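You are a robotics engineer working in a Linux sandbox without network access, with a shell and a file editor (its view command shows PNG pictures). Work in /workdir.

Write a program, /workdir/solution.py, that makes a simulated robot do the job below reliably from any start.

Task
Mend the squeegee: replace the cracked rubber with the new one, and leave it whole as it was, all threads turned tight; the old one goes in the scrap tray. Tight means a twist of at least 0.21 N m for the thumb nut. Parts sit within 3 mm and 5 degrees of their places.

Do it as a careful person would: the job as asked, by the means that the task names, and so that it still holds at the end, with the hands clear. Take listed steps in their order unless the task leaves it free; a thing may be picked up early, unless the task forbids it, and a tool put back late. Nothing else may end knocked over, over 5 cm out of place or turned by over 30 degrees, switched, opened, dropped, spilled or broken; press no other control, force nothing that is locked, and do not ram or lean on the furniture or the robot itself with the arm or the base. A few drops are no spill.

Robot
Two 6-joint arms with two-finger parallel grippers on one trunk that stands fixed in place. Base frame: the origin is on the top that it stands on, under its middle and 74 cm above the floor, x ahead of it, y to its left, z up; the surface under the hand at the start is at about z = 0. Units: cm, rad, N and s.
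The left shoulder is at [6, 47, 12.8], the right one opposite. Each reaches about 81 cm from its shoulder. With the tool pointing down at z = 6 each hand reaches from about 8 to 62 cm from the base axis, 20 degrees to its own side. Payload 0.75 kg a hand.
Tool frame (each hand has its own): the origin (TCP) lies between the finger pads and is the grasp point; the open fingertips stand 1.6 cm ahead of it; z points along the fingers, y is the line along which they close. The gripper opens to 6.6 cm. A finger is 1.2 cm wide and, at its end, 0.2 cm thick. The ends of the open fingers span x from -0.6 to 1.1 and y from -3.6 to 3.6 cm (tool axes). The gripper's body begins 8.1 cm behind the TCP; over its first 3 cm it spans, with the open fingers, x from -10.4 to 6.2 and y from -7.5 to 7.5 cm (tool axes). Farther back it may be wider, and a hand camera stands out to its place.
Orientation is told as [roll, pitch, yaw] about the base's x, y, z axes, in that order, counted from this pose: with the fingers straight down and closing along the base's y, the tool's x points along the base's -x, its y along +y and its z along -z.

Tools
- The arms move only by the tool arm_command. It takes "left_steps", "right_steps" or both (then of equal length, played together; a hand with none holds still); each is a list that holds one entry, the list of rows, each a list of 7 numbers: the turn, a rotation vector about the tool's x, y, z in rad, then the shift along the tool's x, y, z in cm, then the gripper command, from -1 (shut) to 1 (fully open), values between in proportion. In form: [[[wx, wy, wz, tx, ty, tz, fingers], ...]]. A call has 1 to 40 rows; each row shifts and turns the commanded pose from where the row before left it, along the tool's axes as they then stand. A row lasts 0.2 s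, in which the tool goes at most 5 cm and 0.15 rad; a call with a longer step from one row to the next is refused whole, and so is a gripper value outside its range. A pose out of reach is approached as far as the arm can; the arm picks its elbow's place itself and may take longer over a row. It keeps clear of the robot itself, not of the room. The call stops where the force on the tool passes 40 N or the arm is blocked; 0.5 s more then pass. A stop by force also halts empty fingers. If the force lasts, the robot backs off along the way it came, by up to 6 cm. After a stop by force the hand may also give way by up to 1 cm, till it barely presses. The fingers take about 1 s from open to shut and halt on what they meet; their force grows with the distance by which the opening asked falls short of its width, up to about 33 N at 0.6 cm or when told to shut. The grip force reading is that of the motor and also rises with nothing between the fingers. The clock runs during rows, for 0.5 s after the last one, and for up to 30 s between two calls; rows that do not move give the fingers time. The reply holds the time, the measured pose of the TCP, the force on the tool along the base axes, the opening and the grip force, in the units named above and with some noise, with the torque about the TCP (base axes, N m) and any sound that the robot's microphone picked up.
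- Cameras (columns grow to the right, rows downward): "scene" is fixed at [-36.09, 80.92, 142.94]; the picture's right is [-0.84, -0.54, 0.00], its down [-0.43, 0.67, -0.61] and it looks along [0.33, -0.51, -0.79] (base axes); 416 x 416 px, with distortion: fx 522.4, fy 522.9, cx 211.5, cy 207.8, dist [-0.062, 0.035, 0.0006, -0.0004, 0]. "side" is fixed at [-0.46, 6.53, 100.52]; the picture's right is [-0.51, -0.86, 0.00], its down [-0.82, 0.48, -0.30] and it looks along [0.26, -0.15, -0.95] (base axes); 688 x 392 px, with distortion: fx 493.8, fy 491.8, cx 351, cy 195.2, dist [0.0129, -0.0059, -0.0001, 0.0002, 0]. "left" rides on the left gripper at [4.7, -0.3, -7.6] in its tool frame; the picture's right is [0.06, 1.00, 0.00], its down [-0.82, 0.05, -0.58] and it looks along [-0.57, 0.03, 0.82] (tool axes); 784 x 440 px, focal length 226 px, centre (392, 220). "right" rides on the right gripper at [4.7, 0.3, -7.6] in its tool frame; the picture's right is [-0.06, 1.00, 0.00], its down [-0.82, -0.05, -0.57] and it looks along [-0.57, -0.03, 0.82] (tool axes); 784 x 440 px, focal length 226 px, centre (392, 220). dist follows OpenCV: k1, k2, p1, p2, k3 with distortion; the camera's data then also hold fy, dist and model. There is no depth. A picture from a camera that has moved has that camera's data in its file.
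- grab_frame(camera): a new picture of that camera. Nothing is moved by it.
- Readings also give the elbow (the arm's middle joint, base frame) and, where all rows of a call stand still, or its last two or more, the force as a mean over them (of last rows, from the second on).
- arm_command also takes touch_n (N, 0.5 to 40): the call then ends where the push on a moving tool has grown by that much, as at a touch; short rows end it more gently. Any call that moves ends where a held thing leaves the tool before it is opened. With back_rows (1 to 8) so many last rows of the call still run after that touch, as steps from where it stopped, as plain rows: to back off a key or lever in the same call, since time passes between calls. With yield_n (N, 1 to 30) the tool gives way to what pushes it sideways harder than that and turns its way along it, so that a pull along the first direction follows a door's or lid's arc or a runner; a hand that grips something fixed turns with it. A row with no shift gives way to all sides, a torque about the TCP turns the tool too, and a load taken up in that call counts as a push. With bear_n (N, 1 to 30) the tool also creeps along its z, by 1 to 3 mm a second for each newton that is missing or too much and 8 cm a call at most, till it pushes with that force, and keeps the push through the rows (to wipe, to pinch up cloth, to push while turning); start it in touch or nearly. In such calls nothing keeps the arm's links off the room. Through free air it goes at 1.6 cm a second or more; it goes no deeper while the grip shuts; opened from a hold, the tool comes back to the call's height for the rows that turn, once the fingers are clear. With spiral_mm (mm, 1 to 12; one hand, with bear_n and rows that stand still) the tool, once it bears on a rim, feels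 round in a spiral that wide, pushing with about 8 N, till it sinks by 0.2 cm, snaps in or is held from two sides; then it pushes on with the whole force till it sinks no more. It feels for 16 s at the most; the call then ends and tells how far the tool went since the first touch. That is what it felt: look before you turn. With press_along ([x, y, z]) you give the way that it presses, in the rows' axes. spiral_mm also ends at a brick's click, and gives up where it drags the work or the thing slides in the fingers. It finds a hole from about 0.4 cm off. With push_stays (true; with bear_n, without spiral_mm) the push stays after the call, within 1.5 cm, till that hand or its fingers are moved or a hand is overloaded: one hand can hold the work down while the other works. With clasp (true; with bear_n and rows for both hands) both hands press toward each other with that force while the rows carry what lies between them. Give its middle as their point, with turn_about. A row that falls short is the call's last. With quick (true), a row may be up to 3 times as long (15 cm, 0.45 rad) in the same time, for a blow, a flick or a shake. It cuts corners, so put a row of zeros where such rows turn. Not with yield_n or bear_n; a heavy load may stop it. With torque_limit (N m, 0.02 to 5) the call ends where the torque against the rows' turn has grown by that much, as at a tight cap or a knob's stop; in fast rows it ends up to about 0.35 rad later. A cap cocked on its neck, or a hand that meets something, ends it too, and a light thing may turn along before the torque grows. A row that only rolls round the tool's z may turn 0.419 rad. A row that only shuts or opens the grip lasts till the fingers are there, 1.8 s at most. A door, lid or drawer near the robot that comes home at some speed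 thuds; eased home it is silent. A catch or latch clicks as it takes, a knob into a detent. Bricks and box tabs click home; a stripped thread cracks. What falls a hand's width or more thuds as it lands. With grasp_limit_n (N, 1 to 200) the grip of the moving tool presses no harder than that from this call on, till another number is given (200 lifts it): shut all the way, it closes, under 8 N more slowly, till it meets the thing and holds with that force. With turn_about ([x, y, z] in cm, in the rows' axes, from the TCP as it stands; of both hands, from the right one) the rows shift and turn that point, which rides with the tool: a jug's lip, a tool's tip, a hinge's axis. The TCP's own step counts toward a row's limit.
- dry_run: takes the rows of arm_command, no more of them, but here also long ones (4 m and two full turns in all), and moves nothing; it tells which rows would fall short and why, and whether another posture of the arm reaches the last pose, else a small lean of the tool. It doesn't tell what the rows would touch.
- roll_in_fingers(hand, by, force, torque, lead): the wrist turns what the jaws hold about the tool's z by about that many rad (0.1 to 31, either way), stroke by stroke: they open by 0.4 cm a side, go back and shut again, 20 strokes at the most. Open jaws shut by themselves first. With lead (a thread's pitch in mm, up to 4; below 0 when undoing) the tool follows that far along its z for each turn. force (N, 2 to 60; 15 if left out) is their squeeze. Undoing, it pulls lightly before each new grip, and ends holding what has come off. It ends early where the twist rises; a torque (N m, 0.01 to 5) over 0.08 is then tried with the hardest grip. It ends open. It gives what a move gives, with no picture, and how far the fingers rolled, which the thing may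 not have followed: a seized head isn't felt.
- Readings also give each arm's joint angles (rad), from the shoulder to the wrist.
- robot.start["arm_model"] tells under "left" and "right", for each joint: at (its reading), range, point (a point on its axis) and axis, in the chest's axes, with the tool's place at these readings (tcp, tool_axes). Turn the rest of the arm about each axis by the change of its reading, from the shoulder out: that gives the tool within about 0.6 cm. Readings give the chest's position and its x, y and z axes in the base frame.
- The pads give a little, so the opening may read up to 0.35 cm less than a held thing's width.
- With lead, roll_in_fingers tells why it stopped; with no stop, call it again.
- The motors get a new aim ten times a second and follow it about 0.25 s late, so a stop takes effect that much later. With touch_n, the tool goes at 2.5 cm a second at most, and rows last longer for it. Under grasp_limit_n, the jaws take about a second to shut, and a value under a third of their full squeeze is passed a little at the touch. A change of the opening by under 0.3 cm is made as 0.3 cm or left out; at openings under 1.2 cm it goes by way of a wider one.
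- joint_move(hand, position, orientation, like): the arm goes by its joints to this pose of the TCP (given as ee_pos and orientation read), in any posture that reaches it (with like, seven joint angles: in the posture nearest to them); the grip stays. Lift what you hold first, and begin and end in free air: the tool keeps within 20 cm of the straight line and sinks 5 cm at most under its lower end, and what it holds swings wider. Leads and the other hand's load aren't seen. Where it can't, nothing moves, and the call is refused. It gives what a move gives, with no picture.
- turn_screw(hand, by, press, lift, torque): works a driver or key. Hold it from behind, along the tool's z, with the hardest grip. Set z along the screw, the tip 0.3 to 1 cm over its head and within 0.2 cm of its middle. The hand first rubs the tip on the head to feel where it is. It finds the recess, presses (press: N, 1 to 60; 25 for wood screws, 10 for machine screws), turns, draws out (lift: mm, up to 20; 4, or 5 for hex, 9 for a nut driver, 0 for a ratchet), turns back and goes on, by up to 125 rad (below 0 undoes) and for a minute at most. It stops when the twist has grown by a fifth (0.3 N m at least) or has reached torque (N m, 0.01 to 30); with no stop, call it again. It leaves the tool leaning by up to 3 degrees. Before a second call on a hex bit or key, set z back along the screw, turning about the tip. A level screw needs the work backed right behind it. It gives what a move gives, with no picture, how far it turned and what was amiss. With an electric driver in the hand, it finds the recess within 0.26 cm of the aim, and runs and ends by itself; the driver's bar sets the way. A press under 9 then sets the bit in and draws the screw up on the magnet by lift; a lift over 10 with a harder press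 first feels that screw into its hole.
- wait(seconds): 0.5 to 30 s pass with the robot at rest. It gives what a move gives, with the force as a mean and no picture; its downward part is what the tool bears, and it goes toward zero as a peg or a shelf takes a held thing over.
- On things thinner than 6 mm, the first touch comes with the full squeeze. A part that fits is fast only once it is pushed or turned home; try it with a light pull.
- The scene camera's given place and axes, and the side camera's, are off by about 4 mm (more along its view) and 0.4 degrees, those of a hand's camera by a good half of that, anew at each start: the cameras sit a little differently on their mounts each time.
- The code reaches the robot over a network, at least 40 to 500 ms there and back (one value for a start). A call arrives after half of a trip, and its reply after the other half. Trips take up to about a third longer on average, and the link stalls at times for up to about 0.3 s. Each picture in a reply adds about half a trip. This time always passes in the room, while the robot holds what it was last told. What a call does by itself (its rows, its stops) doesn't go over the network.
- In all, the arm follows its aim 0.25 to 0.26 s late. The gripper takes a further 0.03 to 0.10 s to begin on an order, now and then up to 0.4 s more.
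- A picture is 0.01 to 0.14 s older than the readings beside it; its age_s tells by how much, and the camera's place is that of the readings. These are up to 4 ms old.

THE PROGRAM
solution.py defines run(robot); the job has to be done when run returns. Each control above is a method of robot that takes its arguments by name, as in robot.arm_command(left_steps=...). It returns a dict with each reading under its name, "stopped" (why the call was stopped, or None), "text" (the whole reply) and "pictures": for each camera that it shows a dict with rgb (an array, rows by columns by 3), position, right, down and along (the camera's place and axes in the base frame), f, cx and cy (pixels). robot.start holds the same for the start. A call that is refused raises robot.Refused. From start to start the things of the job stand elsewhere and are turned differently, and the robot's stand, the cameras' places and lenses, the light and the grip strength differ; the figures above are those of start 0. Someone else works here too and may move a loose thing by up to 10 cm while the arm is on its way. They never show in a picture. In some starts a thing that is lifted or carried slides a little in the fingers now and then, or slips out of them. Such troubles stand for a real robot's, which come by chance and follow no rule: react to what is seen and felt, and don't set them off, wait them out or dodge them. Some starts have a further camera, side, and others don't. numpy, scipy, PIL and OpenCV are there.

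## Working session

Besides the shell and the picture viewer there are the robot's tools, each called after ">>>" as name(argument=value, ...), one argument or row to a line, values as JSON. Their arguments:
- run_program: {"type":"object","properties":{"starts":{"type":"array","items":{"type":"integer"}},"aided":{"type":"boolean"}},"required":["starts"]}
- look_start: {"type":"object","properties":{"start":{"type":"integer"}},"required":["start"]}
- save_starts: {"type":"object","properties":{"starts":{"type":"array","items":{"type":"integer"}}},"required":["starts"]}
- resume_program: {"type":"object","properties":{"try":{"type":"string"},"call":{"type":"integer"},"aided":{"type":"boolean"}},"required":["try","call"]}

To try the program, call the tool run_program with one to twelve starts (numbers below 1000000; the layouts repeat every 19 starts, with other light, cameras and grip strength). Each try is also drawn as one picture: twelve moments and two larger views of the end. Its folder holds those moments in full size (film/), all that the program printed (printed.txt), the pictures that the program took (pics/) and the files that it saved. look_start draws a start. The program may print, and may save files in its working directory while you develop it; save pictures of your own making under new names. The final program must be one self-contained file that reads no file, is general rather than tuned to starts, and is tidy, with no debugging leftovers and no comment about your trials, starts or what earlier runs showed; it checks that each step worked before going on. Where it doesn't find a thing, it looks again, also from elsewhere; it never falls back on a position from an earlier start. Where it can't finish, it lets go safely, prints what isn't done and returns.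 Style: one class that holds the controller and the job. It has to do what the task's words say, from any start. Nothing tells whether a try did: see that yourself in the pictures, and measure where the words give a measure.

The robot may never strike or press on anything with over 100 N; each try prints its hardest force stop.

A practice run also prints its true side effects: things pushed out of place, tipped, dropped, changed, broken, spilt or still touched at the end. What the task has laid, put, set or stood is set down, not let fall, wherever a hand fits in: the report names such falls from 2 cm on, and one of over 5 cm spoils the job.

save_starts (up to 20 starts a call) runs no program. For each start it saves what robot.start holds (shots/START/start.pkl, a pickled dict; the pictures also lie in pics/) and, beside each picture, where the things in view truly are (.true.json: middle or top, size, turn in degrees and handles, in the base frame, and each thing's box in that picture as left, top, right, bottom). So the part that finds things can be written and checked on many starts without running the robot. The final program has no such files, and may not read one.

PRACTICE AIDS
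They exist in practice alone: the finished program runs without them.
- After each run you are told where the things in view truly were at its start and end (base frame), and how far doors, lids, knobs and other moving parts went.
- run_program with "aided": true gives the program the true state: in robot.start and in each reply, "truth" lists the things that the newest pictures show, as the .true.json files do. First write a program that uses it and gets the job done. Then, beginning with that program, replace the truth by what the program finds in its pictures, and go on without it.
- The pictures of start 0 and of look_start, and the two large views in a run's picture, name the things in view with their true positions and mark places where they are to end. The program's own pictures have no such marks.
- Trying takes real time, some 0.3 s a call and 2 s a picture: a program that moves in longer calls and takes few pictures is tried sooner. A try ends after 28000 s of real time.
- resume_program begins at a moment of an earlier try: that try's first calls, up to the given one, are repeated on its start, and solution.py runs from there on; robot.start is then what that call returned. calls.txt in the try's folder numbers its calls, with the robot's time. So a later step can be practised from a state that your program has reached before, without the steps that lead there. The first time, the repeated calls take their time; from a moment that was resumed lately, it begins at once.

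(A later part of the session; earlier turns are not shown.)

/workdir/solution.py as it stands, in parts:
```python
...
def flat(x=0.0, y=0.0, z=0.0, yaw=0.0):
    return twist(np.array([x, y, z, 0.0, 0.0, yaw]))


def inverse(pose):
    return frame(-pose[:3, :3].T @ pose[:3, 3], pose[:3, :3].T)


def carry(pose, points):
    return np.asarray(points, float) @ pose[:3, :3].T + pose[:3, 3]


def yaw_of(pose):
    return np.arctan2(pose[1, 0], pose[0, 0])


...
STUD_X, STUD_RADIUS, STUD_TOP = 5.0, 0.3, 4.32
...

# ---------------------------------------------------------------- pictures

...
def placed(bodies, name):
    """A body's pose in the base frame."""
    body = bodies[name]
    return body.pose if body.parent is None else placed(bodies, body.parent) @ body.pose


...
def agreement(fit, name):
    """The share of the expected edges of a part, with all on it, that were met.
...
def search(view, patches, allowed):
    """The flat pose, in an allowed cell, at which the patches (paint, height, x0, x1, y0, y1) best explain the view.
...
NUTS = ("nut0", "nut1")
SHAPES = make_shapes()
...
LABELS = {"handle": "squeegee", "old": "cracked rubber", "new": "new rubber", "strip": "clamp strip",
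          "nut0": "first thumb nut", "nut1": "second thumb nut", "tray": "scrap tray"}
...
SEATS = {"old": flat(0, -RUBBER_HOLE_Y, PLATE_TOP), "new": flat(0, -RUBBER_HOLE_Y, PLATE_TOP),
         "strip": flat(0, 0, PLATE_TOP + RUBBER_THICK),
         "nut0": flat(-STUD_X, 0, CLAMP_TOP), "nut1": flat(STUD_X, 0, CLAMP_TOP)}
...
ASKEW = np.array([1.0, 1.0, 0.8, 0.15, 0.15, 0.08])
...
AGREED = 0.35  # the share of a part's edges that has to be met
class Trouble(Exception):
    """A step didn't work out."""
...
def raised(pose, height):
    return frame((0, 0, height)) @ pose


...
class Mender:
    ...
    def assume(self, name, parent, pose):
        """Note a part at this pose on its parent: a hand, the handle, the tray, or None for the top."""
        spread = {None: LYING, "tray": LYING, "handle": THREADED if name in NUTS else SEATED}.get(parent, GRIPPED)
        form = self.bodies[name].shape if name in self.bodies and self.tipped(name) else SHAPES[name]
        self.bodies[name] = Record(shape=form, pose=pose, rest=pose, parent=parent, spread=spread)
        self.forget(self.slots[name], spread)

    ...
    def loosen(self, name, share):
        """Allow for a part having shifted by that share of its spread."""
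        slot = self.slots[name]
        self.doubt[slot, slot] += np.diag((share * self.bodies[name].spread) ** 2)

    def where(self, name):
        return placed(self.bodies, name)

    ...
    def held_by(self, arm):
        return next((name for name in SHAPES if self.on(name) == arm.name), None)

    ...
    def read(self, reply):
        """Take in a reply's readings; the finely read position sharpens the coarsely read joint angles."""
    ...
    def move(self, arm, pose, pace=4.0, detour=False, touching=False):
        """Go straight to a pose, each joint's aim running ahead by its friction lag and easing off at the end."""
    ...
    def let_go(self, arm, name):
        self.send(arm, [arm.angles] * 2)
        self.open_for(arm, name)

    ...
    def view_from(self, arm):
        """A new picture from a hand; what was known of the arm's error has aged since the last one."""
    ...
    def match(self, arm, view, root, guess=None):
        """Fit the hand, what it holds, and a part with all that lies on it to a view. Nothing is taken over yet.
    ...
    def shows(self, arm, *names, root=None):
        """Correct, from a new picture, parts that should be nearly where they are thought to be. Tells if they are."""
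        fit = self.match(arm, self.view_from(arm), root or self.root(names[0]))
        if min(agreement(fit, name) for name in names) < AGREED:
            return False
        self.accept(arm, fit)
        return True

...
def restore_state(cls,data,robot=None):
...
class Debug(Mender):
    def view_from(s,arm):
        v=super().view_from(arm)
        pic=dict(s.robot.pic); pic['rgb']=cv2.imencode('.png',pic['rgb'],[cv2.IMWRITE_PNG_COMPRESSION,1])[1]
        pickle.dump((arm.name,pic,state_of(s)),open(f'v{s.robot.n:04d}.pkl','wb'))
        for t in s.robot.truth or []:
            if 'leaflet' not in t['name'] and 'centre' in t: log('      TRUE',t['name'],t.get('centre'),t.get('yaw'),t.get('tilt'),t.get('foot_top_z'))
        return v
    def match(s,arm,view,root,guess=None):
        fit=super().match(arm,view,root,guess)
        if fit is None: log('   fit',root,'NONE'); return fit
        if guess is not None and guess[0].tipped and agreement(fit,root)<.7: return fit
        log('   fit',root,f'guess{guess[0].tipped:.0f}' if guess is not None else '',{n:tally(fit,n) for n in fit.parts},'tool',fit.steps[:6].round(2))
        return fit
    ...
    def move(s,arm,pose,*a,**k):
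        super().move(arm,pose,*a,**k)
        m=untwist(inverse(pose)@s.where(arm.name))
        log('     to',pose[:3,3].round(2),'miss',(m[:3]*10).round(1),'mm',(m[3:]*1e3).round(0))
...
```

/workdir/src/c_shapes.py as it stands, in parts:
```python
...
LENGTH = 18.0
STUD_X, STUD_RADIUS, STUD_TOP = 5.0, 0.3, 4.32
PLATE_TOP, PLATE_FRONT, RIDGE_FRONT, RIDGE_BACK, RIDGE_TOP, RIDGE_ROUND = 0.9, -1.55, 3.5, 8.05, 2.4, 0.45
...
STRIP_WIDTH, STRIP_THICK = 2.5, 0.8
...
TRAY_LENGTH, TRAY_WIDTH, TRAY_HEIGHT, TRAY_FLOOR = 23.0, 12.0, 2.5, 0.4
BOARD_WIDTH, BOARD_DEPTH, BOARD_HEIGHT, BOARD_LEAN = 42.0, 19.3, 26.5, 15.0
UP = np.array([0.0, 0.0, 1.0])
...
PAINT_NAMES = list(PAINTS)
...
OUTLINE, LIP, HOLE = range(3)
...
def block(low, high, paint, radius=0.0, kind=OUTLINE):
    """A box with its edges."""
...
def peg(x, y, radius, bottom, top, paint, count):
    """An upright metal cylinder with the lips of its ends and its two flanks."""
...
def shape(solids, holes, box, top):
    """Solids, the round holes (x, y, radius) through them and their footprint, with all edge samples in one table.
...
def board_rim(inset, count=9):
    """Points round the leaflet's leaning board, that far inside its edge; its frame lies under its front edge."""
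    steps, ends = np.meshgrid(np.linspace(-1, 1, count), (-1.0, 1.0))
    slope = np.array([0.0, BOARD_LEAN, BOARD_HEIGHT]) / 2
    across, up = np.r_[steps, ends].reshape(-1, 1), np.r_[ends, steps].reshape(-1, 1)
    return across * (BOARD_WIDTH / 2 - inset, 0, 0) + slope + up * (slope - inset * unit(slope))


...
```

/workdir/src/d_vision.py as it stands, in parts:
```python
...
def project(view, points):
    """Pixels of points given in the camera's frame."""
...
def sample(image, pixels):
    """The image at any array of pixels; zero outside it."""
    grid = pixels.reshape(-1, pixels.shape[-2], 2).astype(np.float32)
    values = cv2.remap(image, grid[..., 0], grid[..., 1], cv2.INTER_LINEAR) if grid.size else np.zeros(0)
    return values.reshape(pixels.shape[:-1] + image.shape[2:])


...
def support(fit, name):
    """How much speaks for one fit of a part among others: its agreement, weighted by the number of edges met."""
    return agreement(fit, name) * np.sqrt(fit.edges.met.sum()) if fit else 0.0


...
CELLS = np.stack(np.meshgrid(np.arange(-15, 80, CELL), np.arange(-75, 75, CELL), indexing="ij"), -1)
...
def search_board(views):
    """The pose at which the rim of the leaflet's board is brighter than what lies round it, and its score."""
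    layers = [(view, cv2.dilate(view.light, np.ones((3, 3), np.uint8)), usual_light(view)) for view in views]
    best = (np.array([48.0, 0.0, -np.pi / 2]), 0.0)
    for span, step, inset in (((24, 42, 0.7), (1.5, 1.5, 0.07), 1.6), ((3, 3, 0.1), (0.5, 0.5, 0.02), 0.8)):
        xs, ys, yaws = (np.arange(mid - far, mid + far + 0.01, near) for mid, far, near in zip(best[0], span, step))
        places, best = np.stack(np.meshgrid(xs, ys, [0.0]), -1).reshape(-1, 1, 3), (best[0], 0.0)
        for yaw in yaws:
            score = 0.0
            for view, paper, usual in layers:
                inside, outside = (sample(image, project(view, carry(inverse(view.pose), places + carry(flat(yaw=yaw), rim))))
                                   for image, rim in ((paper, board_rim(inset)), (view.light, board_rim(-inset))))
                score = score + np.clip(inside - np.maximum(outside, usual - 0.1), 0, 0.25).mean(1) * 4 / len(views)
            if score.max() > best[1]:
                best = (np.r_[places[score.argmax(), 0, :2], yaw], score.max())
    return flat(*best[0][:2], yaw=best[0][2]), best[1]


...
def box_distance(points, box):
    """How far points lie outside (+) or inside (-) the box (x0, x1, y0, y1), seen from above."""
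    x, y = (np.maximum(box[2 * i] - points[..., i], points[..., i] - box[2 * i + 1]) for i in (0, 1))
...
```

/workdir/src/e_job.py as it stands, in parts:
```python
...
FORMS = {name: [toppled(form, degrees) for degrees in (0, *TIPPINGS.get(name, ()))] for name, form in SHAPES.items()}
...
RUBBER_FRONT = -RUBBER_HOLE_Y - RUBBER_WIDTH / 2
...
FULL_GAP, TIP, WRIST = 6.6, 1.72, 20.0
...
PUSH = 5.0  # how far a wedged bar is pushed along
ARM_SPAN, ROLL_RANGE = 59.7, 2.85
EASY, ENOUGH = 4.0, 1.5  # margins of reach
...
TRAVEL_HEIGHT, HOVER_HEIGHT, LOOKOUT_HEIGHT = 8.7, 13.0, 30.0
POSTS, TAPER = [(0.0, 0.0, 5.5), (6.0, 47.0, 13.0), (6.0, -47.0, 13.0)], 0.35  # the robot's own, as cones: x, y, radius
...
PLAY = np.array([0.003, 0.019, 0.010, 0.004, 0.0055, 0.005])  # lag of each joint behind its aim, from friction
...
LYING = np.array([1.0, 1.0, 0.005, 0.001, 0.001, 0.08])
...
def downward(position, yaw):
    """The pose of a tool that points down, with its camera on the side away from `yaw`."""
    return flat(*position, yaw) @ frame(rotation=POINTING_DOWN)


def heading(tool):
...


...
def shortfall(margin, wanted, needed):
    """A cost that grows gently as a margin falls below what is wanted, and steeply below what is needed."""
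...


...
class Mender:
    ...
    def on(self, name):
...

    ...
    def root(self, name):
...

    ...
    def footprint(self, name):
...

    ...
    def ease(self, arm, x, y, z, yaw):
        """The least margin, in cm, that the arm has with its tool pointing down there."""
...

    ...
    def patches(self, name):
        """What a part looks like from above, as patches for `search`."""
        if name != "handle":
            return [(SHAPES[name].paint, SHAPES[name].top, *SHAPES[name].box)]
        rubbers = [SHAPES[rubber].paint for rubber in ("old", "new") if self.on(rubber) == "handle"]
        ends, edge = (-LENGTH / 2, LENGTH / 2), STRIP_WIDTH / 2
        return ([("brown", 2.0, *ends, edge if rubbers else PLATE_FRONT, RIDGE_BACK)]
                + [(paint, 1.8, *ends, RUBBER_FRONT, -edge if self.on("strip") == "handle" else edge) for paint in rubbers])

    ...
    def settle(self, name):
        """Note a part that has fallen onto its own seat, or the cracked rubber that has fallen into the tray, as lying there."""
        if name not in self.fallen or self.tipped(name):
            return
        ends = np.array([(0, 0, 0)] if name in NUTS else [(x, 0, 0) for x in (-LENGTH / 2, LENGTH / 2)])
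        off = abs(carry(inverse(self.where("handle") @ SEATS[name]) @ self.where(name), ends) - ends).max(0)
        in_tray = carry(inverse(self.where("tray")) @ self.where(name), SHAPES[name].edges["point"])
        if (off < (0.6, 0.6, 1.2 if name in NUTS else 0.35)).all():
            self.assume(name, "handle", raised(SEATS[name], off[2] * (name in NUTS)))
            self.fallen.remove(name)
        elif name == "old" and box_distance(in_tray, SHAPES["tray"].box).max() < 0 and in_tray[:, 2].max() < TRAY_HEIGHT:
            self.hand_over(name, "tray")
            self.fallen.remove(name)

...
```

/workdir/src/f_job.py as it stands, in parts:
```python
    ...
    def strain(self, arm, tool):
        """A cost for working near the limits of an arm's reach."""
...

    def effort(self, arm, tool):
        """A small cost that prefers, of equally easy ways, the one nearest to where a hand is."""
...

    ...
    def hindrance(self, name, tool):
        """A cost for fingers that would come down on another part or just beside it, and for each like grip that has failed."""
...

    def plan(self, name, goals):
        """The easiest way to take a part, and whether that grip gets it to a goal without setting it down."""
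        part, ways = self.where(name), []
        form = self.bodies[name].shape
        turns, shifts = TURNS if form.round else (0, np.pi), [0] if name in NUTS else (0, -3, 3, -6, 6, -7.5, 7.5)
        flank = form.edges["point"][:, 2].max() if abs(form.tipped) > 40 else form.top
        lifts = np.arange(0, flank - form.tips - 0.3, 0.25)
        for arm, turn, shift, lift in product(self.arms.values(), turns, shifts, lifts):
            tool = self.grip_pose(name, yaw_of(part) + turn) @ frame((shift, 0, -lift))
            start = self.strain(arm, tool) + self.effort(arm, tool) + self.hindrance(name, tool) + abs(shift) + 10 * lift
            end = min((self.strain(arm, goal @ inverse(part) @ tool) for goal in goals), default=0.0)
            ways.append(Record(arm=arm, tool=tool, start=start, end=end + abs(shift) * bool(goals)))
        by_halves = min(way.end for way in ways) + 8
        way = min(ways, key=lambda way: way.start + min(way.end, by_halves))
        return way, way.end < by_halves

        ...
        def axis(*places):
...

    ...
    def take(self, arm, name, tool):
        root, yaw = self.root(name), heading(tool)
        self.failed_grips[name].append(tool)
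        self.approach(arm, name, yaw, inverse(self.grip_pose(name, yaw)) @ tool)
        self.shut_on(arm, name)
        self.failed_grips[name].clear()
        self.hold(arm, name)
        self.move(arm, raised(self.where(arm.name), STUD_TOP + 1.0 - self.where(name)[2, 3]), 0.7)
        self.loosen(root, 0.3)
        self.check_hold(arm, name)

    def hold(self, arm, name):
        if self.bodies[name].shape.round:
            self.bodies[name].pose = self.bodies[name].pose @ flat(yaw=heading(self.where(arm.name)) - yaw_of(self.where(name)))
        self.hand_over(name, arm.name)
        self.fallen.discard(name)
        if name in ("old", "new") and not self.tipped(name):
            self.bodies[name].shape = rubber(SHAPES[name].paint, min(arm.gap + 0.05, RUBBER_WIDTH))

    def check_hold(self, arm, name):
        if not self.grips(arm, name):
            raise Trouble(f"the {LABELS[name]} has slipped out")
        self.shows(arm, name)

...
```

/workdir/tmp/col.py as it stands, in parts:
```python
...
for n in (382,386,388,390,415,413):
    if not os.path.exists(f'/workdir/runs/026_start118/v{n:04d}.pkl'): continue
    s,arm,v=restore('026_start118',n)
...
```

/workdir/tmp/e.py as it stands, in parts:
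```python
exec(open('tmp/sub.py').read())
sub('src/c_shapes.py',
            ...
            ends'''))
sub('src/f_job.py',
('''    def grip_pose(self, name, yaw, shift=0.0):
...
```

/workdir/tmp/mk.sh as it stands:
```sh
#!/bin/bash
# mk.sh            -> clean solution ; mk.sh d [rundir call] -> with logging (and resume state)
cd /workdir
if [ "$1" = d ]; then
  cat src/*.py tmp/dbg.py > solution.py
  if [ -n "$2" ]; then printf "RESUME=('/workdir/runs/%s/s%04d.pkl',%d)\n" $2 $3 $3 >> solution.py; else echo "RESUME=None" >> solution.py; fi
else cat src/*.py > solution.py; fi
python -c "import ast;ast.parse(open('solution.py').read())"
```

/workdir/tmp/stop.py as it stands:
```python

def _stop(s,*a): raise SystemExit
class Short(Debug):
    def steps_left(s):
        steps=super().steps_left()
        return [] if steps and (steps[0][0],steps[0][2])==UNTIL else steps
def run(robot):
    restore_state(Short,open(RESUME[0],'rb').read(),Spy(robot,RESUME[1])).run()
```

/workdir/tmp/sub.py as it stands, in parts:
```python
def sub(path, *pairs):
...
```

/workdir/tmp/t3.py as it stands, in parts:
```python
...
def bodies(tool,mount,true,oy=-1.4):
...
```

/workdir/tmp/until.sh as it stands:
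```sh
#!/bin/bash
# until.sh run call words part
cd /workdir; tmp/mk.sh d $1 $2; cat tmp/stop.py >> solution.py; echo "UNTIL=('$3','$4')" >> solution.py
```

View /workdir/tmp/m1.png

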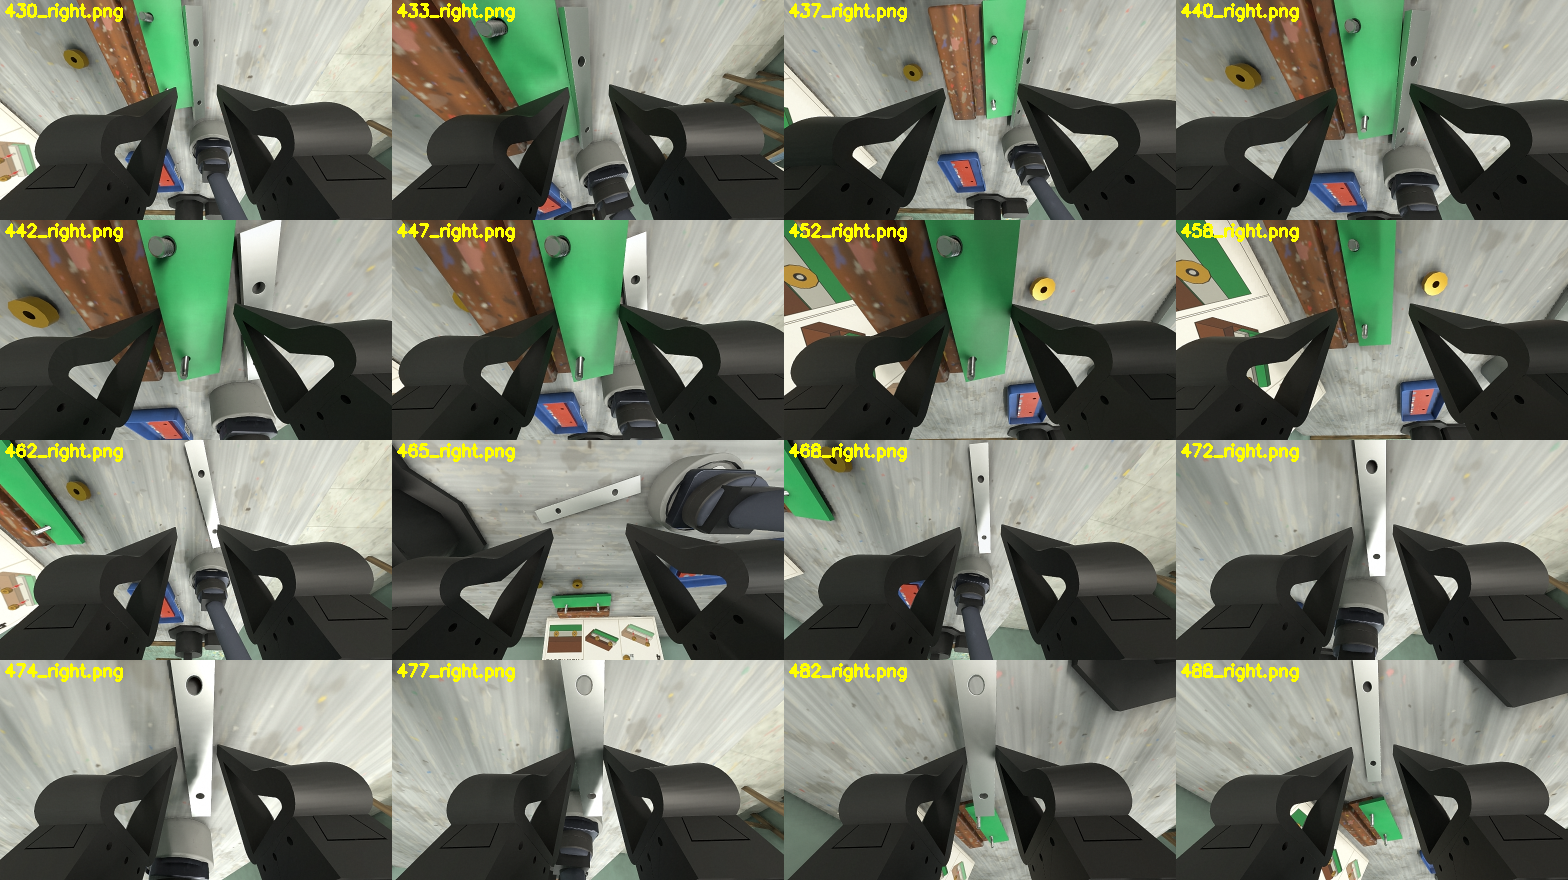

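```bash
cd /workdir && python - <<'E'
exec(open('tmp/sub.py').read())
sub('src/f_job.py',
('''        self.hold(arm, name)
        self.move(arm, raised(self.where(arm.name), STUD_TOP + 1.0 - self.where(name)[2, 3]), 0.7)
        self.loosen(root, 0.3)
        self.check_hold(arm, name)
''','''        self.hold(arm, name)
        gripped, lift = self.where(arm.name), STUD_TOP + 1.0 - self.where(name)[2, 3]
        self.move(arm, raised(gripped, lift), 0.7)
        self.loosen(root, 0.3)
        self.check_hold(arm, name)
        if root == "handle" and self.handle_hangs(arm, lift):
            self.move(arm, gripped, 0.5, touching=True)
            self.let_go(arm, name)
            self.assume(name, "handle", SEATS[name])
            raise Trouble(f"the {LABELS[name]} has jammed on the studs")

    def handle_hangs(self, arm, lift):
        """Whether the handle has come up with a part that was lifted that far off it."""
        view, hanging = self.view_from(arm), (SHAPES["handle"], raised(self.where("handle"), lift), ASKEW)
        stayed, came = (self.match(arm, view, "handle", guess) for guess in (None, hanging))
        return agreement(came, "handle") > agreement(stayed, "handle") + AGREED
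'''))
E
tmp/mk.sh d; sed -n 1,30p tmp/neg.py; cat > tmp/hang.py <<'E'
import sys,glob,re,pickle
sys.argv=sys.argv[:1]+sys.argv[1:]
exec(open('solution.py').read())
log=lambda *a:None
class R: pass
for f in sorted(sum([glob.glob(f'runs/{p}*/log.txt') for p in sys.argv[1:]],[])):
    L=open(f).read().split('\n'); out=[]
    for i,l in enumerate(L):
        m=re.match(r'#(\d+) grab (left|right)',l)
        if not m: continue
        n=int(m[1]); prev=[x for x in L[max(0,i-8):i] if x.startswith('#')][-2:]
        nxt=[x for x in L[i+1:i+14] if x.startswith('   fit')][:1]
        if len(prev)<2 or not nxt or not re.match(r'   fit (left|right)',nxt[0]) or ' 3  pos' not in prev[0]: continue
        z0,z1=[float(re.search(r'pos \[.*?, .*?, (.*?)\]',x)[1]) if 'pos' in x else None for x in prev]
        if z0 is None or z1 is None or not 2.3<z0<4.3 or z1-z0<2.5: continue
        hand,pic,st=pickle.load(open(f.replace('log.txt',f'v{n:04d}.pkl'),'rb')); pic['rgb']=cv2.imdecode(pic['rgb'],1)
        r=R(); r.grab_frame=lambda camera:{'pictures':{camera:pic}}
        s=restore_state(Mender,st,r); arm=s.arms[hand]; name=s.held_by(arm)
        if name in NUTS or np.linalg.norm(s.where(name)[:2,3]-s.where('handle')[:2,3])>2.5: continue
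        s.shows(arm,name)
        view=s.view_from(arm); a,b=(s.match(arm,view,'handle',g) for g in (None,(SHAPES['handle'],raised(s.where('handle'),z1-z0),ASKEW)))
        out.append(f"{name}:{agreement(a,'handle'):.2f}/{agreement(b,'handle'):.2f}@{placed(b.bodies,'handle')[2,3]:.1f}")
    print(f[5:17],*out)
E
OMP_NUM_THREADS=1 python tmp/hang.py 055 054 046 037 052
```

```text
# askew and on-edge hypotheses on views in which the strip is NOT near
exec(open('/workdir/tmp/lib.py').read())
import re
from multiprocessing import Pool
cases=[]
for f in sorted(glob.glob('/workdir/runs/037_*/log.txt')+glob.glob('/workdir/runs/046_*/log.txt')):
    L=open(f).read().split('\n'); run=f.split('/')[-2]
    cases+=[(run,int(re.match(r'#(\d+)',L[i+1])[1])) for i,l in enumerate(L) if re.match(r'== sight \w+ handle @',l)][4:9]
def one(c):
    s,arm,v=restore(*c)
    if s.on('strip') is not None: return None
    true=s.where('strip'); s.lose('strip'); s.bodies['strip'].pose=s.where('handle')
    a=s.fits_askew(arm,v,'strip'); e=s.fits_on_edge(arm,v)
    far=lambda fs:[round(float(support(f,'strip')),1) for f in fs if f and np.linalg.norm(f.bodies['strip'].pose[:2,3]-true[:2,3])>3]
    return c,far(a),far(e)
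with Pool(2) as p: R=[r for r in p.map(one,cases) if r]
print(len(R),[r for r in R if r[1] or r[2]])
037_start140 strip:1.00/0.00@2.6 old:1.00/0.00@3.1 old:1.00/0.04@3.8
037_start141 strip:1.00/0.00@3.4 old:1.00/0.00@3.2
037_start142 strip:0.97/0.00@3.6 old:0.96/0.00@3.6
037_start143 strip:0.97/0.03@4.5 old:0.93/0.05@4.3
037_start144 strip:1.00/0.17@3.8
037_start145 strip:0.97/0.10@4.0 old:1.00/0.00@4.5
037_start146 strip:0.97/0.00@3.6 old:0.89/0.05@4.1
037_start147 strip:1.00/0.00@3.2 old:0.97/0.04@3.4
037_start148 strip:1.00/0.00@3.8 old:1.00/0.05@4.4
037_start149 strip:1.00/0.00@2.5 old:0.97/0.00@4.2
037_start150 strip:0.97/0.00@2.6 old:0.96/0.05@3.3
037_start151 strip:1.00/0.00@3.5 old:1.00/0.00@4.5
046_start152 strip:0.97/0.02@3.0 old:1.00/0.00@3.4
046_start153 strip:1.00/0.00@3.7 old:0.96/0.11@3.9
046_start154 strip:0.94/0.13@3.7 old:0.97/0.05@4.6
046_start155 strip:0.97/0.19@4.0 old:1.00/0.10@4.6
046_start156 strip:0.97/0.03@2.9 old:1.00/0.00@3.8
046_start157 strip:0.97/0.27@3.9 old:0.97/0.04@4.3
046_start158 strip:1.00/0.00@2.6 old:0.96/0.00@3.2
046_start159 strip:1.00/0.00@2.7 old:0.96/0.00@3.4
046_start160 strip:0.93/0.20@3.3 old:0.97/0.14@4.5
046_start161 strip:0.97/0.00@3.1 old:0.81/0.00@3.8
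046_start162 strip:0.94/0.09@3.9 old:0.97/0.09@4.8
046_start163 strip:1.00/0.00@3.3 old:1.00/0.00@4.0
052_start208 strip:0.94/0.00@3.2 old:0.97/0.00@4.4
052_start209 strip:1.00/0.04@3.7 old:1.00/0.00@4.0
052_start210 strip:1.00/0.00@2.6 old:0.97/0.05@4.5
052_start211 strip:1.00/0.04@3.6 old:1.00/0.00@4.2
052_start212 strip:1.00/0.00@3.7 old:1.00/0.13@4.6
052_start213 strip:1.00/0.00@2.8 old:1.00/0.00@3.6
052_start214 strip:1.00/0.00@3.9 old:1.00/0.09@3.7
052_start215 strip:0.97/0.02@3.8 old:0.93/0.04@2.5
054_start166 strip:1.00/0.00@3.5 old:0.97/0.05@3.9
054_start171 strip:0.97/0.00@3.4 old:1.00/0.00@3.0
054_start174 strip:1.00/0.00@3.6 old:1.00/0.04@4.3
055_start212 new:0.00/0.81@4.2
```

```bash
cd /workdir && tmp/until.sh 052_start212 375 fit nut0 && tail -1 solution.py
```

```text
UNTIL=('fit','nut0')
```

>>> resume_program(
  try="052_start212",
  call=375,
  aided=true,
)

```text
start 212: the program ran to its end; ended at 825 s after 142 calls; force stops 0; side effects: none; picture: runs/056_start212/film.png
truly, at the start (base frame, cm): squeegee handle middle [11.9, -18.2, 2.2], turned -83.0 degrees; new rubber middle [30.6, -6.8, 0.5], turned -164.0 degrees; clamp strip middle [8.7, -18.5, 2.2], turned -83.0 degrees; thumb nut middle [8.1, -13.6, 3.3], turned -83.0 degrees; thumb nut middle [9.2, -23.5, 3.3], turned -83.0 degrees; cracked rubber middle [7.3, -18.7, 1.4], turned -83.0 degrees; scrap top [15.4, 17.4, 0.4], turned -81.0 degrees; lid middle [57.0, 79.0, 8.1], turned -80.0 degrees; empty brown ink tub middle [57.0, 79.0, 4.1], turned -80.0 degrees; squeegee leaflet middle [53.4, -9.2, 13.3], turned -89.0 degrees
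truly, at the end (base frame, cm): squeegee handle middle [12.8, -17.5, 2.2], turned -84.0 degrees; new rubber middle [8.2, -17.8, 1.4], turned -84.0 degrees; clamp strip middle [9.6, -17.8, 2.2], turned -84.0 degrees; thumb nut middle [22.7, -17.7, 0.8], turned 32.0 degrees; thumb nut middle [22.7, -28.6, 0.8], turned 10.0 degrees; cracked rubber middle [15.4, 17.5, 0.9], turned 99.0 degrees; scrap top [15.4, 17.4, 0.4], turned -81.0 degrees; scrap tray middle [15.4, 17.4, 1.3], turned -81.0 degrees; lid middle [57.0, 79.0, 8.1], turned -80.0 degrees
Trouble: the clamp strip doesn't show where it should be.
Trouble: the new rubber has jammed on the studs.
The squeegee is mended.
```

```bash
cd /workdir && cp -r src tmp/src_v11 && tmp/mk.sh && cp solution.py tmp/v11.py && awk 'length>120{print FILENAME":"FNR": "$0}' src/*.py
```

```text
src/c_shapes.py:67:     rims = [rim(out * radius + (x, y, z), np.cross(UP, out), face, out, paint, kind=LIP) for z, face in ((top, UP), (bottom, -UP))]
src/c_shapes.py:89:                  [(x, hole_y, BAR_HOLE) for x in (-STUD_X, STUD_X)], (-LENGTH / 2, LENGTH / 2, -width / 2, width / 2), thick)
src/c_shapes.py:95:     worn = made.edges["lengthwise"] & (made.edges["point"][:, 1] < 0) & (made.edges["point"][:, 2] > 0) & (paint == "red")
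src/c_shapes.py:102:     made = shape([peg(0, 0, NUT_RADIUS, COLLAR_HEIGHT, NUT_HEIGHT, "brass", 48), peg(0, 0, COLLAR_RADIUS, 0, COLLAR_HEIGHT, "brass", 24)],
src/c_shapes.py:117:     solids = [Record(**{**vars(solid), "normals": solid.normals @ lie[:3, :3].T, "offsets": solid.offsets - solid.normals @ inverse(lie)[:3, 3]})
src/c_shapes.py:119:     edges = {**form.edges, **{key: form.edges[key] @ lie[:3, :3].T for key in ("along", "face", "other")}, "point": points - (0, 0, z0)}
src/c_shapes.py:120:     flanks = {**edges, "face": edges["other"], "other": edges["face"]}  # a metal flank that is turned up shows its lips, too
src/c_shapes.py:122:     return Record(**{**vars(form), "solids": solids, "edges": edges, "lie": lie, "tipped": degrees, "box": (x0, x1, y0, y1), "width": y1 - y0,
src/c_shapes.py:131:     made.edges = shape([block((x0, y0, 0), (x1, y1, STRIP_WIDTH), strip.paint, kind=LIP)], [], made.box, STRIP_WIDTH).edges
src/d_vision.py:201:     `free` holds their expected poses. Gives the bodies, their steps from there, the covariance left and the edge samples.
src/d_vision.py:306:                 inside, outside = (sample(image, project(view, carry(inverse(view.pose), places + carry(flat(yaw=yaw), rim))))
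src/d_vision.py:344:     cells, allowed = (cv2.resize(grid[window_round(allowed, 12)].astype(np.float32), None, fx=4, fy=4) for grid in (CELLS, allowed))
src/d_vision.py:345:     light, grey = (from_above(view, layer, height, cells) for layer in (view.light, view.paint[PAINT_NAMES.index("grey")]))
src/d_vision.py:361:     return np.any([(points @ solid.normals.T < solid.offsets).all(1) & (not solid.hollow or box_distance(points, form.box) > -1.0)
src/e_job.py:102:                                      error=np.zeros(len(ARM_ERROR)), grip=1.0, aim=chain.at, play=PLAY, drags=[], knows=set(),
src/e_job.py:203:             gaps += [box_distance(seen_from(x, y, yaw, place), box) - radius + TAPER * (z + height) for *place, radius in POSTS]
src/e_job.py:381:         bodies = {name: Record(**vars(body)) for name, body in self.bodies.items() if self.root(name) in (root, arm.name)}
src/e_job.py:448:                 + [(paint, 1.8, *ends, RUBBER_FRONT, -edge if self.on("strip") == "handle" else edge) for paint in rubbers])
src/e_job.py:466:         """The forms and poses that a part may have near its last place, going by its colours; the least changed come first."""
src/e_job.py:473:             return [(form, flat(*guess[:2, 3], lift, yaw_of(known) + turn)) for form in forms for turn in ([0] if form.round else TURNS)]
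src/e_job.py:482:             guesses += [(form, self.where("handle") @ flat(x, GROOVE_Y, PLATE_TOP), WEDGED) for form in FORMS[name][1:] for x in range(-6, 7, 2)]
src/e_job.py:483:         best = max((self.match(arm, view, name, guess) for guess in guesses), key=lambda fit: support(fit, name), default=None)
src/e_job.py:496:                 fits = [self.match(arm, view, "strip", (ON_EDGE, line @ flat(x, 0, lift), LYING)) for x in (0, -1.2, 1.2)]
src/e_job.py:555:         return max(((arm, yaw_of(pose) + skew + turn) for arm in self.arms.values() for turn in (np.pi / 2, -np.pi / 2)),
src/e_job.py:577:         """Note a part that has fallen onto its own seat, or the cracked rubber that has fallen into the tray, as lying there."""
src/e_job.py:586:         elif name == "old" and box_distance(in_tray, SHAPES["tray"].box).max() < 0 and in_tray[:, 2].max() < TRAY_HEIGHT:
src/f_job.py:23:         return 0.01 * np.linalg.norm(tool[:2, 3] - self.where(arm.name)[:2, 3]) + 0.1 * abs(roll - arm.side * arm.angles[5])
src/f_job.py:27:         return any(in_solid(self.bodies[other].shape, carry(inverse(self.where(other)), points)).any() for other in SHAPES if other != name)
src/f_job.py:30:         """A cost for fingers that would come down on another part or just beside it, and for each like grip that has failed."""
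src/f_job.py:34:         alike = [np.linalg.norm(untwist(inverse(tool) @ failed) * [1, 1, 1, 3, 3, 3]) < 2 for failed in self.failed_grips[name]]
src/f_job.py:46:             start = self.strain(arm, tool) + self.effort(arm, tool) + self.hindrance(name, tool) + abs(shift) + 10 * lift
src/f_job.py:56:         gaps = [box_distance(carry(inverse(self.where(name)), cells), self.footprint(name)) - 10 * (name in self.missing)
src/f_job.py:60:             gaps.append(box_distance(carry(inverse(self.board), cells), (-BOARD_WIDTH / 2, BOARD_WIDTH / 2, 0, BOARD_DEPTH)) - 4.0)
src/f_job.py:75:         shared = np.max([np.hypot(x - each.shoulder[0], y - each.shoulder[1]) for each in self.arms.values()], axis=0) < ARM_SPAN + 2
src/f_job.py:83:             cost = general + 0.5 * abs(change) + shortfall(cv2.erode(room, covered)[::2, ::2], 4.0, 1.5) + shortfall(ease, EASY, 1.2) / 2
src/f_job.py:131:             return carry(self.where(name) @ self.bodies[name].shape.lie, [(x, 0, SHAPES[name].middle - 0.2) for x in places])
src/f_job.py:134:             return [downward(point + TIP * UP, yaw) for point in axis(-sign * (LENGTH / 2 + 2.0), sign * (PUSH - LENGTH / 2))]
src/f_job.py:183:             self.bodies[name].pose = self.bodies[name].pose @ flat(yaw=heading(self.where(arm.name)) - yaw_of(self.where(name)))
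src/f_job.py:347:             score = min(ARM_SPAN - stretch, EASY) * 2 + np.ptp(rolls[run]) - self.effort(arm, downward((x, y, z), bearing))
```

```bash
cd /workdir && python - <<'E'
exec(open('tmp/sub.py').read())
sub('src/c_shapes.py',
('paint, kind=LIP) for z, face in ((top, UP), (bottom, -UP))]','paint, kind=LIP)\n            for z, face in ((top, UP), (bottom, -UP))]'),
('for x in (-STUD_X, STUD_X)], (-LENGTH / 2, LENGTH / 2, -width / 2, width / 2), thick)','for x in (-STUD_X, STUD_X)],\n                 (-LENGTH / 2, LENGTH / 2, -width / 2, width / 2), thick)'),
('''    worn = made.edges["lengthwise"] & (made.edges["point"][:, 1] < 0) & (made.edges["point"][:, 2] > 0) & (paint == "red")
''','''    _, y, z = made.edges["point"].T
    worn = made.edges["lengthwise"] & (y < 0) & (z > 0) & (paint == "red")
'''),
('"brass", 48), peg(','"brass", 48),\n                  peg('),
('''solid.normals @ lie[:3, :3].T, "offsets": solid.offsets - solid.normals @ inverse(lie)[:3, 3]})
              for solid in form.solids]''','''solid.normals @ lie[:3, :3].T,
                        "offsets": solid.offsets - solid.normals @ inverse(lie)[:3, 3]}) for solid in form.solids]'''),
('("along", "face", "other")}, "point": points - (0, 0, z0)}','("along", "face", "other")},\n             "point": points - (0, 0, z0)}'),
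('''    flanks = {**edges, "face": edges["other"], "other": edges["face"]}  # a metal flank that is turned up shows its lips, too
''','''    # A metal flank that is turned up shows its lips, too.
    flanks = {**edges, "face": edges["other"], "other": edges["face"]}
'''),
('''"tipped": degrees, "box": (x0, x1, y0, y1), "width": y1 - y0,
''','''"tipped": degrees,
                     "box": (x0, x1, y0, y1), "width": y1 - y0,
'''),
('''    made.edges = shape([block((x0, y0, 0), (x1, y1, STRIP_WIDTH), strip.paint, kind=LIP)], [], made.box, STRIP_WIDTH).edges
''','''    standing = block((x0, y0, 0), (x1, y1, STRIP_WIDTH), strip.paint, kind=LIP)
    made.edges = shape([standing], [], made.box, STRIP_WIDTH).edges
'''))
sub('src/d_vision.py',
('`free` holds their expected poses. Gives the bodies, their steps from there, the covariance left and the edge samples.','`free` holds their expected poses. Gives the bodies, their steps from there, the doubt left and the edge samples.'),
('''            score = 0.0
            for view, paper, usual in layers:
                inside, outside = (sample(image, project(view, carry(inverse(view.pose), places + carry(flat(yaw=yaw), rim))))
                                   for image, rim in ((paper, board_rim(inset)), (view.light, board_rim(-inset))))
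''','''            score, rims = 0.0, [places + carry(flat(yaw=yaw), board_rim(side * inset)) for side in (1, -1)]
            for view, paper, usual in layers:
                inside, outside = (sample(image, project(view, carry(inverse(view.pose), points)))
                                   for image, points in zip((paper, view.light), rims))
'''),
('None, fx=4, fy=4) for grid in (CELLS, allowed))','None, fx=4, fy=4)\n                      for grid in (CELLS, allowed))'),
('height, cells) for layer in (view.light, view.paint[PAINT_NAMES.index("grey")]))','height, cells)\n                   for layer in (view.light, view.paint[PAINT_NAMES.index("grey")]))'),
('''.all(1) & (not solid.hollow or box_distance(points, form.box) > -1.0)
                   for solid in form.solids], axis=0)''','''.all(1)
                   & (not solid.hollow or box_distance(points, form.box) > -1.0) for solid in form.solids], axis=0)'''))
sub('src/e_job.py',
('''play=PLAY, drags=[], knows=set(),
                                     lag_doubt=np.array([np.diag([play, play / 3]) ** 2 for play in PLAY]))''','''play=PLAY,
                                     lag_doubt=np.array([np.diag([play, play / 3]) ** 2 for play in PLAY]),
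                                     drags=[], knows=set())'''),
('TAPER * (z + height) for *place, radius in POSTS]','TAPER * (z + height)\n                     for *place, radius in POSTS]'),
('in self.bodies.items() if self.root(name) in (root, arm.name)}','in self.bodies.items()\n                  if self.root(name) in (root, arm.name)}'),
('''        return ([("brown", 2.0, *ends, edge if rubbers else PLATE_FRONT, RIDGE_BACK)]
                + [(paint, 1.8, *ends, RUBBER_FRONT, -edge if self.on("strip") == "handle" else edge) for paint in rubbers])''',
'''        bare = (RUBBER_FRONT, -edge if self.on("strip") == "handle" else edge)
        return ([("brown", 2.0, *ends, edge if rubbers else PLATE_FRONT, RIDGE_BACK)]
                + [(paint, 1.8, *ends, *bare) for paint in rubbers])'''),
('"""The forms and poses that a part may have near its last place, going by its colours; the least changed come first."""','"""The forms and poses that a part\'s colours suggest near its last place; the least changed come first."""'),
('yaw_of(known) + turn)) for form in forms for turn in','yaw_of(known) + turn))\n                    for form in forms for turn in'),
('WEDGED) for form in FORMS[name][1:] for x in range(-6, 7, 2)]','WEDGED)\n                        for form in FORMS[name][1:] for x in range(-6, 7, 2)]'),
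('''        best = max((self.match(arm, view, name, guess) for guess in guesses), key=lambda fit: support(fit, name), default=None)
''','''        fits = (self.match(arm, view, name, guess) for guess in guesses)
        best = max(fits, key=lambda fit: support(fit, name), default=None)
'''),
('lift), LYING)) for x in (0, -1.2, 1.2)]','lift), LYING))\n                        for x in (0, -1.2, 1.2)]'),
('''        return max(((arm, yaw_of(pose) + skew + turn) for arm in self.arms.values() for turn in (np.pi / 2, -np.pi / 2)),
                   key=lambda way: self.ease(way[0], *pose[:2, 3], HOVER_HEIGHT, way[1]))''','''        ways = product(self.arms.values(), yaw_of(pose) + skew + np.array([np.pi / 2, -np.pi / 2]))
        return max(ways, key=lambda way: self.ease(way[0], *pose[:2, 3], HOVER_HEIGHT, way[1]))'''),
('"""Note a part that has fallen onto its own seat, or the cracked rubber that has fallen into the tray, as lying there."""','"""Note a part that has fallen onto its own seat, or the cracked rubber into the tray, as lying there."""'),
('''        in_tray = carry(inverse(self.where("tray")) @ self.where(name), SHAPES[name].edges["point"])
''','''        points = carry(inverse(self.where("tray")) @ self.where(name), SHAPES[name].edges["point"])
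        in_tray = box_distance(points, SHAPES["tray"].box).max() < 0 and points[:, 2].max() < TRAY_HEIGHT
'''),
('elif name == "old" and box_distance(in_tray, SHAPES["tray"].box).max() < 0 and in_tray[:, 2].max() < TRAY_HEIGHT:','elif name == "old" and in_tray:'))
sub('src/f_job.py',
('''        return 0.01 * np.linalg.norm(tool[:2, 3] - self.where(arm.name)[:2, 3]) + 0.1 * abs(roll - arm.side * arm.angles[5])''',
'''        distance = np.linalg.norm(tool[:2, 3] - self.where(arm.name)[:2, 3])
        return 0.01 * distance + 0.1 * abs(roll - arm.side * arm.angles[5])'''),
('points)).any() for other in SHAPES if other != name)','points)).any()\n                   for other in SHAPES if other != name)'),
('"""A cost for fingers that would come down on another part or just beside it, and for each like grip that has failed."""','"""A cost for fingers that would come down on or just beside another part, and for like grips that failed."""'),
('< 2 for failed in self.failed_grips[name]]','< 2\n                 for failed in self.failed_grips[name]]'),
('''            start = self.strain(arm, tool) + self.effort(arm, tool) + self.hindrance(name, tool) + abs(shift) + 10 * lift
''','''            start = self.strain(arm, tool) + self.effort(arm, tool) + self.hindrance(name, tool)
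'''),
('start=start, end=end','start=start + abs(shift) + 10 * lift, end=end'),
('''self.footprint(name)) - 10 * (name in self.missing)
                for name in SHAPES''','''self.footprint(name))
                - 10 * (name in self.missing) for name in SHAPES'''),
('''            gaps.append(box_distance(carry(inverse(self.board), cells), (-BOARD_WIDTH / 2, BOARD_WIDTH / 2, 0, BOARD_DEPTH)) - 4.0)''',
'''            under_board = (-BOARD_WIDTH / 2, BOARD_WIDTH / 2, 0, BOARD_DEPTH)
            gaps.append(box_distance(carry(inverse(self.board), cells), under_board) - 4.0)'''),
('''        shared = np.max([np.hypot(x - each.shoulder[0], y - each.shoulder[1]) for each in self.arms.values()], axis=0) < ARM_SPAN + 2
''','''        spans = [np.hypot(x - each.shoulder[0], y - each.shoulder[1]) for each in self.arms.values()]
        shared = np.max(spans, axis=0) < ARM_SPAN + 2
'''),
('''            cost = general + 0.5 * abs(change) + shortfall(cv2.erode(room, covered)[::2, ::2], 4.0, 1.5) + shortfall(ease, EASY, 1.2) / 2
''','''            cost = (general + 0.5 * abs(change) + shortfall(cv2.erode(room, covered)[::2, ::2], 4.0, 1.5)
                    + shortfall(ease, EASY, 1.2) / 2)
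'''),
('''            return carry(self.where(name) @ self.bodies[name].shape.lie, [(x, 0, SHAPES[name].middle - 0.2) for x in places])''',
'''            points = [(x, 0, SHAPES[name].middle - 0.2) for x in places]
            return carry(self.where(name) @ self.bodies[name].shape.lie, points)'''),
('''            return [downward(point + TIP * UP, yaw) for point in axis(-sign * (LENGTH / 2 + 2.0), sign * (PUSH - LENGTH / 2))]''',
'''            ends = axis(-sign * (LENGTH / 2 + 2.0), sign * (PUSH - LENGTH / 2))
            return [downward(point + TIP * UP, yaw) for point in ends]'''),
('''        if self.bodies[name].shape.round:
            self.bodies[name].pose = self.bodies[name].pose @ flat(yaw=heading(self.where(arm.name)) - yaw_of(self.where(name)))''',
'''        body = self.bodies[name]
        if body.shape.round:
            body.pose = body.pose @ flat(yaw=heading(self.where(arm.name)) - yaw_of(self.where(name)))'''),
('''            score = min(ARM_SPAN - stretch, EASY) * 2 + np.ptp(rolls[run]) - self.effort(arm, downward((x, y, z), bearing))
            ways.append((score, arm,''','''            score = min(ARM_SPAN - stretch, EASY) * 2 + np.ptp(rolls[run])
            ways.append((score - self.effort(arm, downward((x, y, z), bearing)), arm,'''))
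E
tmp/mk.sh; awk 'length>120{print FILENAME":"FNR": "$0}' src/*.py; wc -l solution.py; cat tmp/mock.py | head -30; OMP_NUM_THREADS=1 timeout 500 python tmp/mock.py 2>&1 | tail -8 | cut -c1-200
```

```text
src/f_job.py:51:             ways.append(Record(arm=arm, tool=tool, start=start + abs(shift) + 10 * lift, end=end + abs(shift) * bool(goals)))
1800 solution.py
"""Kinematic stand-in with ideal vision: checks the job's logic and planning only."""
exec(open('/workdir/tmp/lib.py').read())
class Refused(Exception): pass
class Mock:
    Refused=Refused
    def __init__(s,st):
        s.start=pickle.load(open(f'/workdir/shots/{st}/start.pkl','rb')); d=s.start
        chest=frame(d["chest position"], np.array(d["chest axes"]).T)
        s.ch={h:make_chain(d['arm_model'][h],chest) for h in HANDS}; s.q={h:s.ch[h].at.copy() for h in HANDS}; s.gap={h:6.6 for h in HANDS}
        s.t=0; s.n=0; s.job=None; s.tz=0; s.bad=[]
    def reply(s,stopped=None):
        r={'stopped':stopped}
        for h in HANDS:
            a=np.zeros(7); a[JOINTS]=s.q[h]; r[h+'_joint angles']=a; r[h+'_ee_pos']=forward(s.ch[h],s.q[h])[0][:3,3]; r[h+'_finger_gap']=s.gap[h]; r[h+'_ft_torque']=[0,0,s.tz]
        return r
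    def grab_frame(s,camera): s.t+=.3; return {'pictures':s.start['pictures']}
    def arm_command(s,torque_limit=None,bear_n=None,spiral_mm=None,**k):
        (key,rows),=k.items(); h=key[:-6]; s.t+=.8+.2*len(rows[0]); s.n+=1; J=s.job; stop=None; s.tz=0
        for r in rows[0]:
            P=forward(s.ch[h],s.q[h])[0]@twist(np.r_[r[3:6],r[:3]]); q0=s.q[h]
            if abs(np.array(r[:6])).max()>0: s.q[h],short=solve(s.ch[h],P,s.q[h])
            if abs(s.q[h][5])>3.05 or s.q[h][2]<0.3: s.bad.append(('joint',s.q[h].round(2).tolist()))
            B=J.board; J.board=None; g=J.clearance(J.arms[h],*P[:3,3],heading(P)); J.board=B
            if g<-0.5: s.bad.append(('post',round(g,1),P[:2,3].round(0).tolist()))
            if s.leaf is not None:
                L=carry(inverse(P),s.leaf)
                def bd(lo,hi): return np.linalg.norm(np.maximum(np.maximum(np.array(lo)-L,L-np.array(hi)),0),axis=1).min()
                d=min(bd((-10.4,-7.5,-12),(6.2,7.5,-8.1)),bd((-4,-4,-24),(4,4,-8)),bd((3,-3,-14),(9,3,-6)),bd((-3,-5,-8),(3,5,1.7)),bd((-9,-2.7,1),(9,2.7,2)) if J.held_by(J.arms[h]) in ('old','new','strip') else 99)
                if d<s.near[0]: s.near=(round(d,1),h,P[:3,3].round(0).tolist(),round(np.degrees(wrap(heading(P)))),J.notes[-1:] )
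            want=3.3*(r[6]+1)
The squeegee is mended.
16 t 899 calls 403 nut0:l nut1:r strip:r old:l new:r strip:r nut0:l nut0:l nut1:r nut1:r  0 LEAF 1.4 right [51.0, -16.0, 9.0]
The squeegee is mended.
14 t 851 calls 396 nut0:l nut1:l strip:l old:l(5) new:r new:r(5) strip:l nut0:l nut0:l nut1:l nut1:l  0 LEAF 7.9 left [34.0, 28.0, 8.0]
The squeegee is mended.
17 t 841 calls 395 nut0:r nut1:r strip:r old:l new:r strip:r nut0:r nut0:r nut1:r nut1:r  0 LEAF 2.8 right [26.0, -20.0, -0.0]
The squeegee is mended.
18 t 869 calls 409 nut0:r nut1:r strip:r old:r* old:l new:r strip:r nut0:r nut0:r nut1:r nut1:r  0 LEAF 2.8 right [34.0, -35.0, 13.0]
```

```bash
cd /workdir && python - <<'E'
exec(open('tmp/sub.py').read())
sub('src/f_job.py',
('''            ways.append(Record(arm=arm, tool=tool, start=start + abs(shift) + 10 * lift, end=end + abs(shift) * bool(goals)))''',
'''            start, end = start + abs(shift) + 10 * lift, end + abs(shift) * bool(goals)
            ways.append(Record(arm=arm, tool=tool, start=start, end=end))'''))
E
rm -rf tmp/src_v12; cp -r src tmp/src_v12; tmp/mk.sh d; df -h /workdir | tail -1
```

```text
/dev/vda        252G   18G   64G  22% /
```

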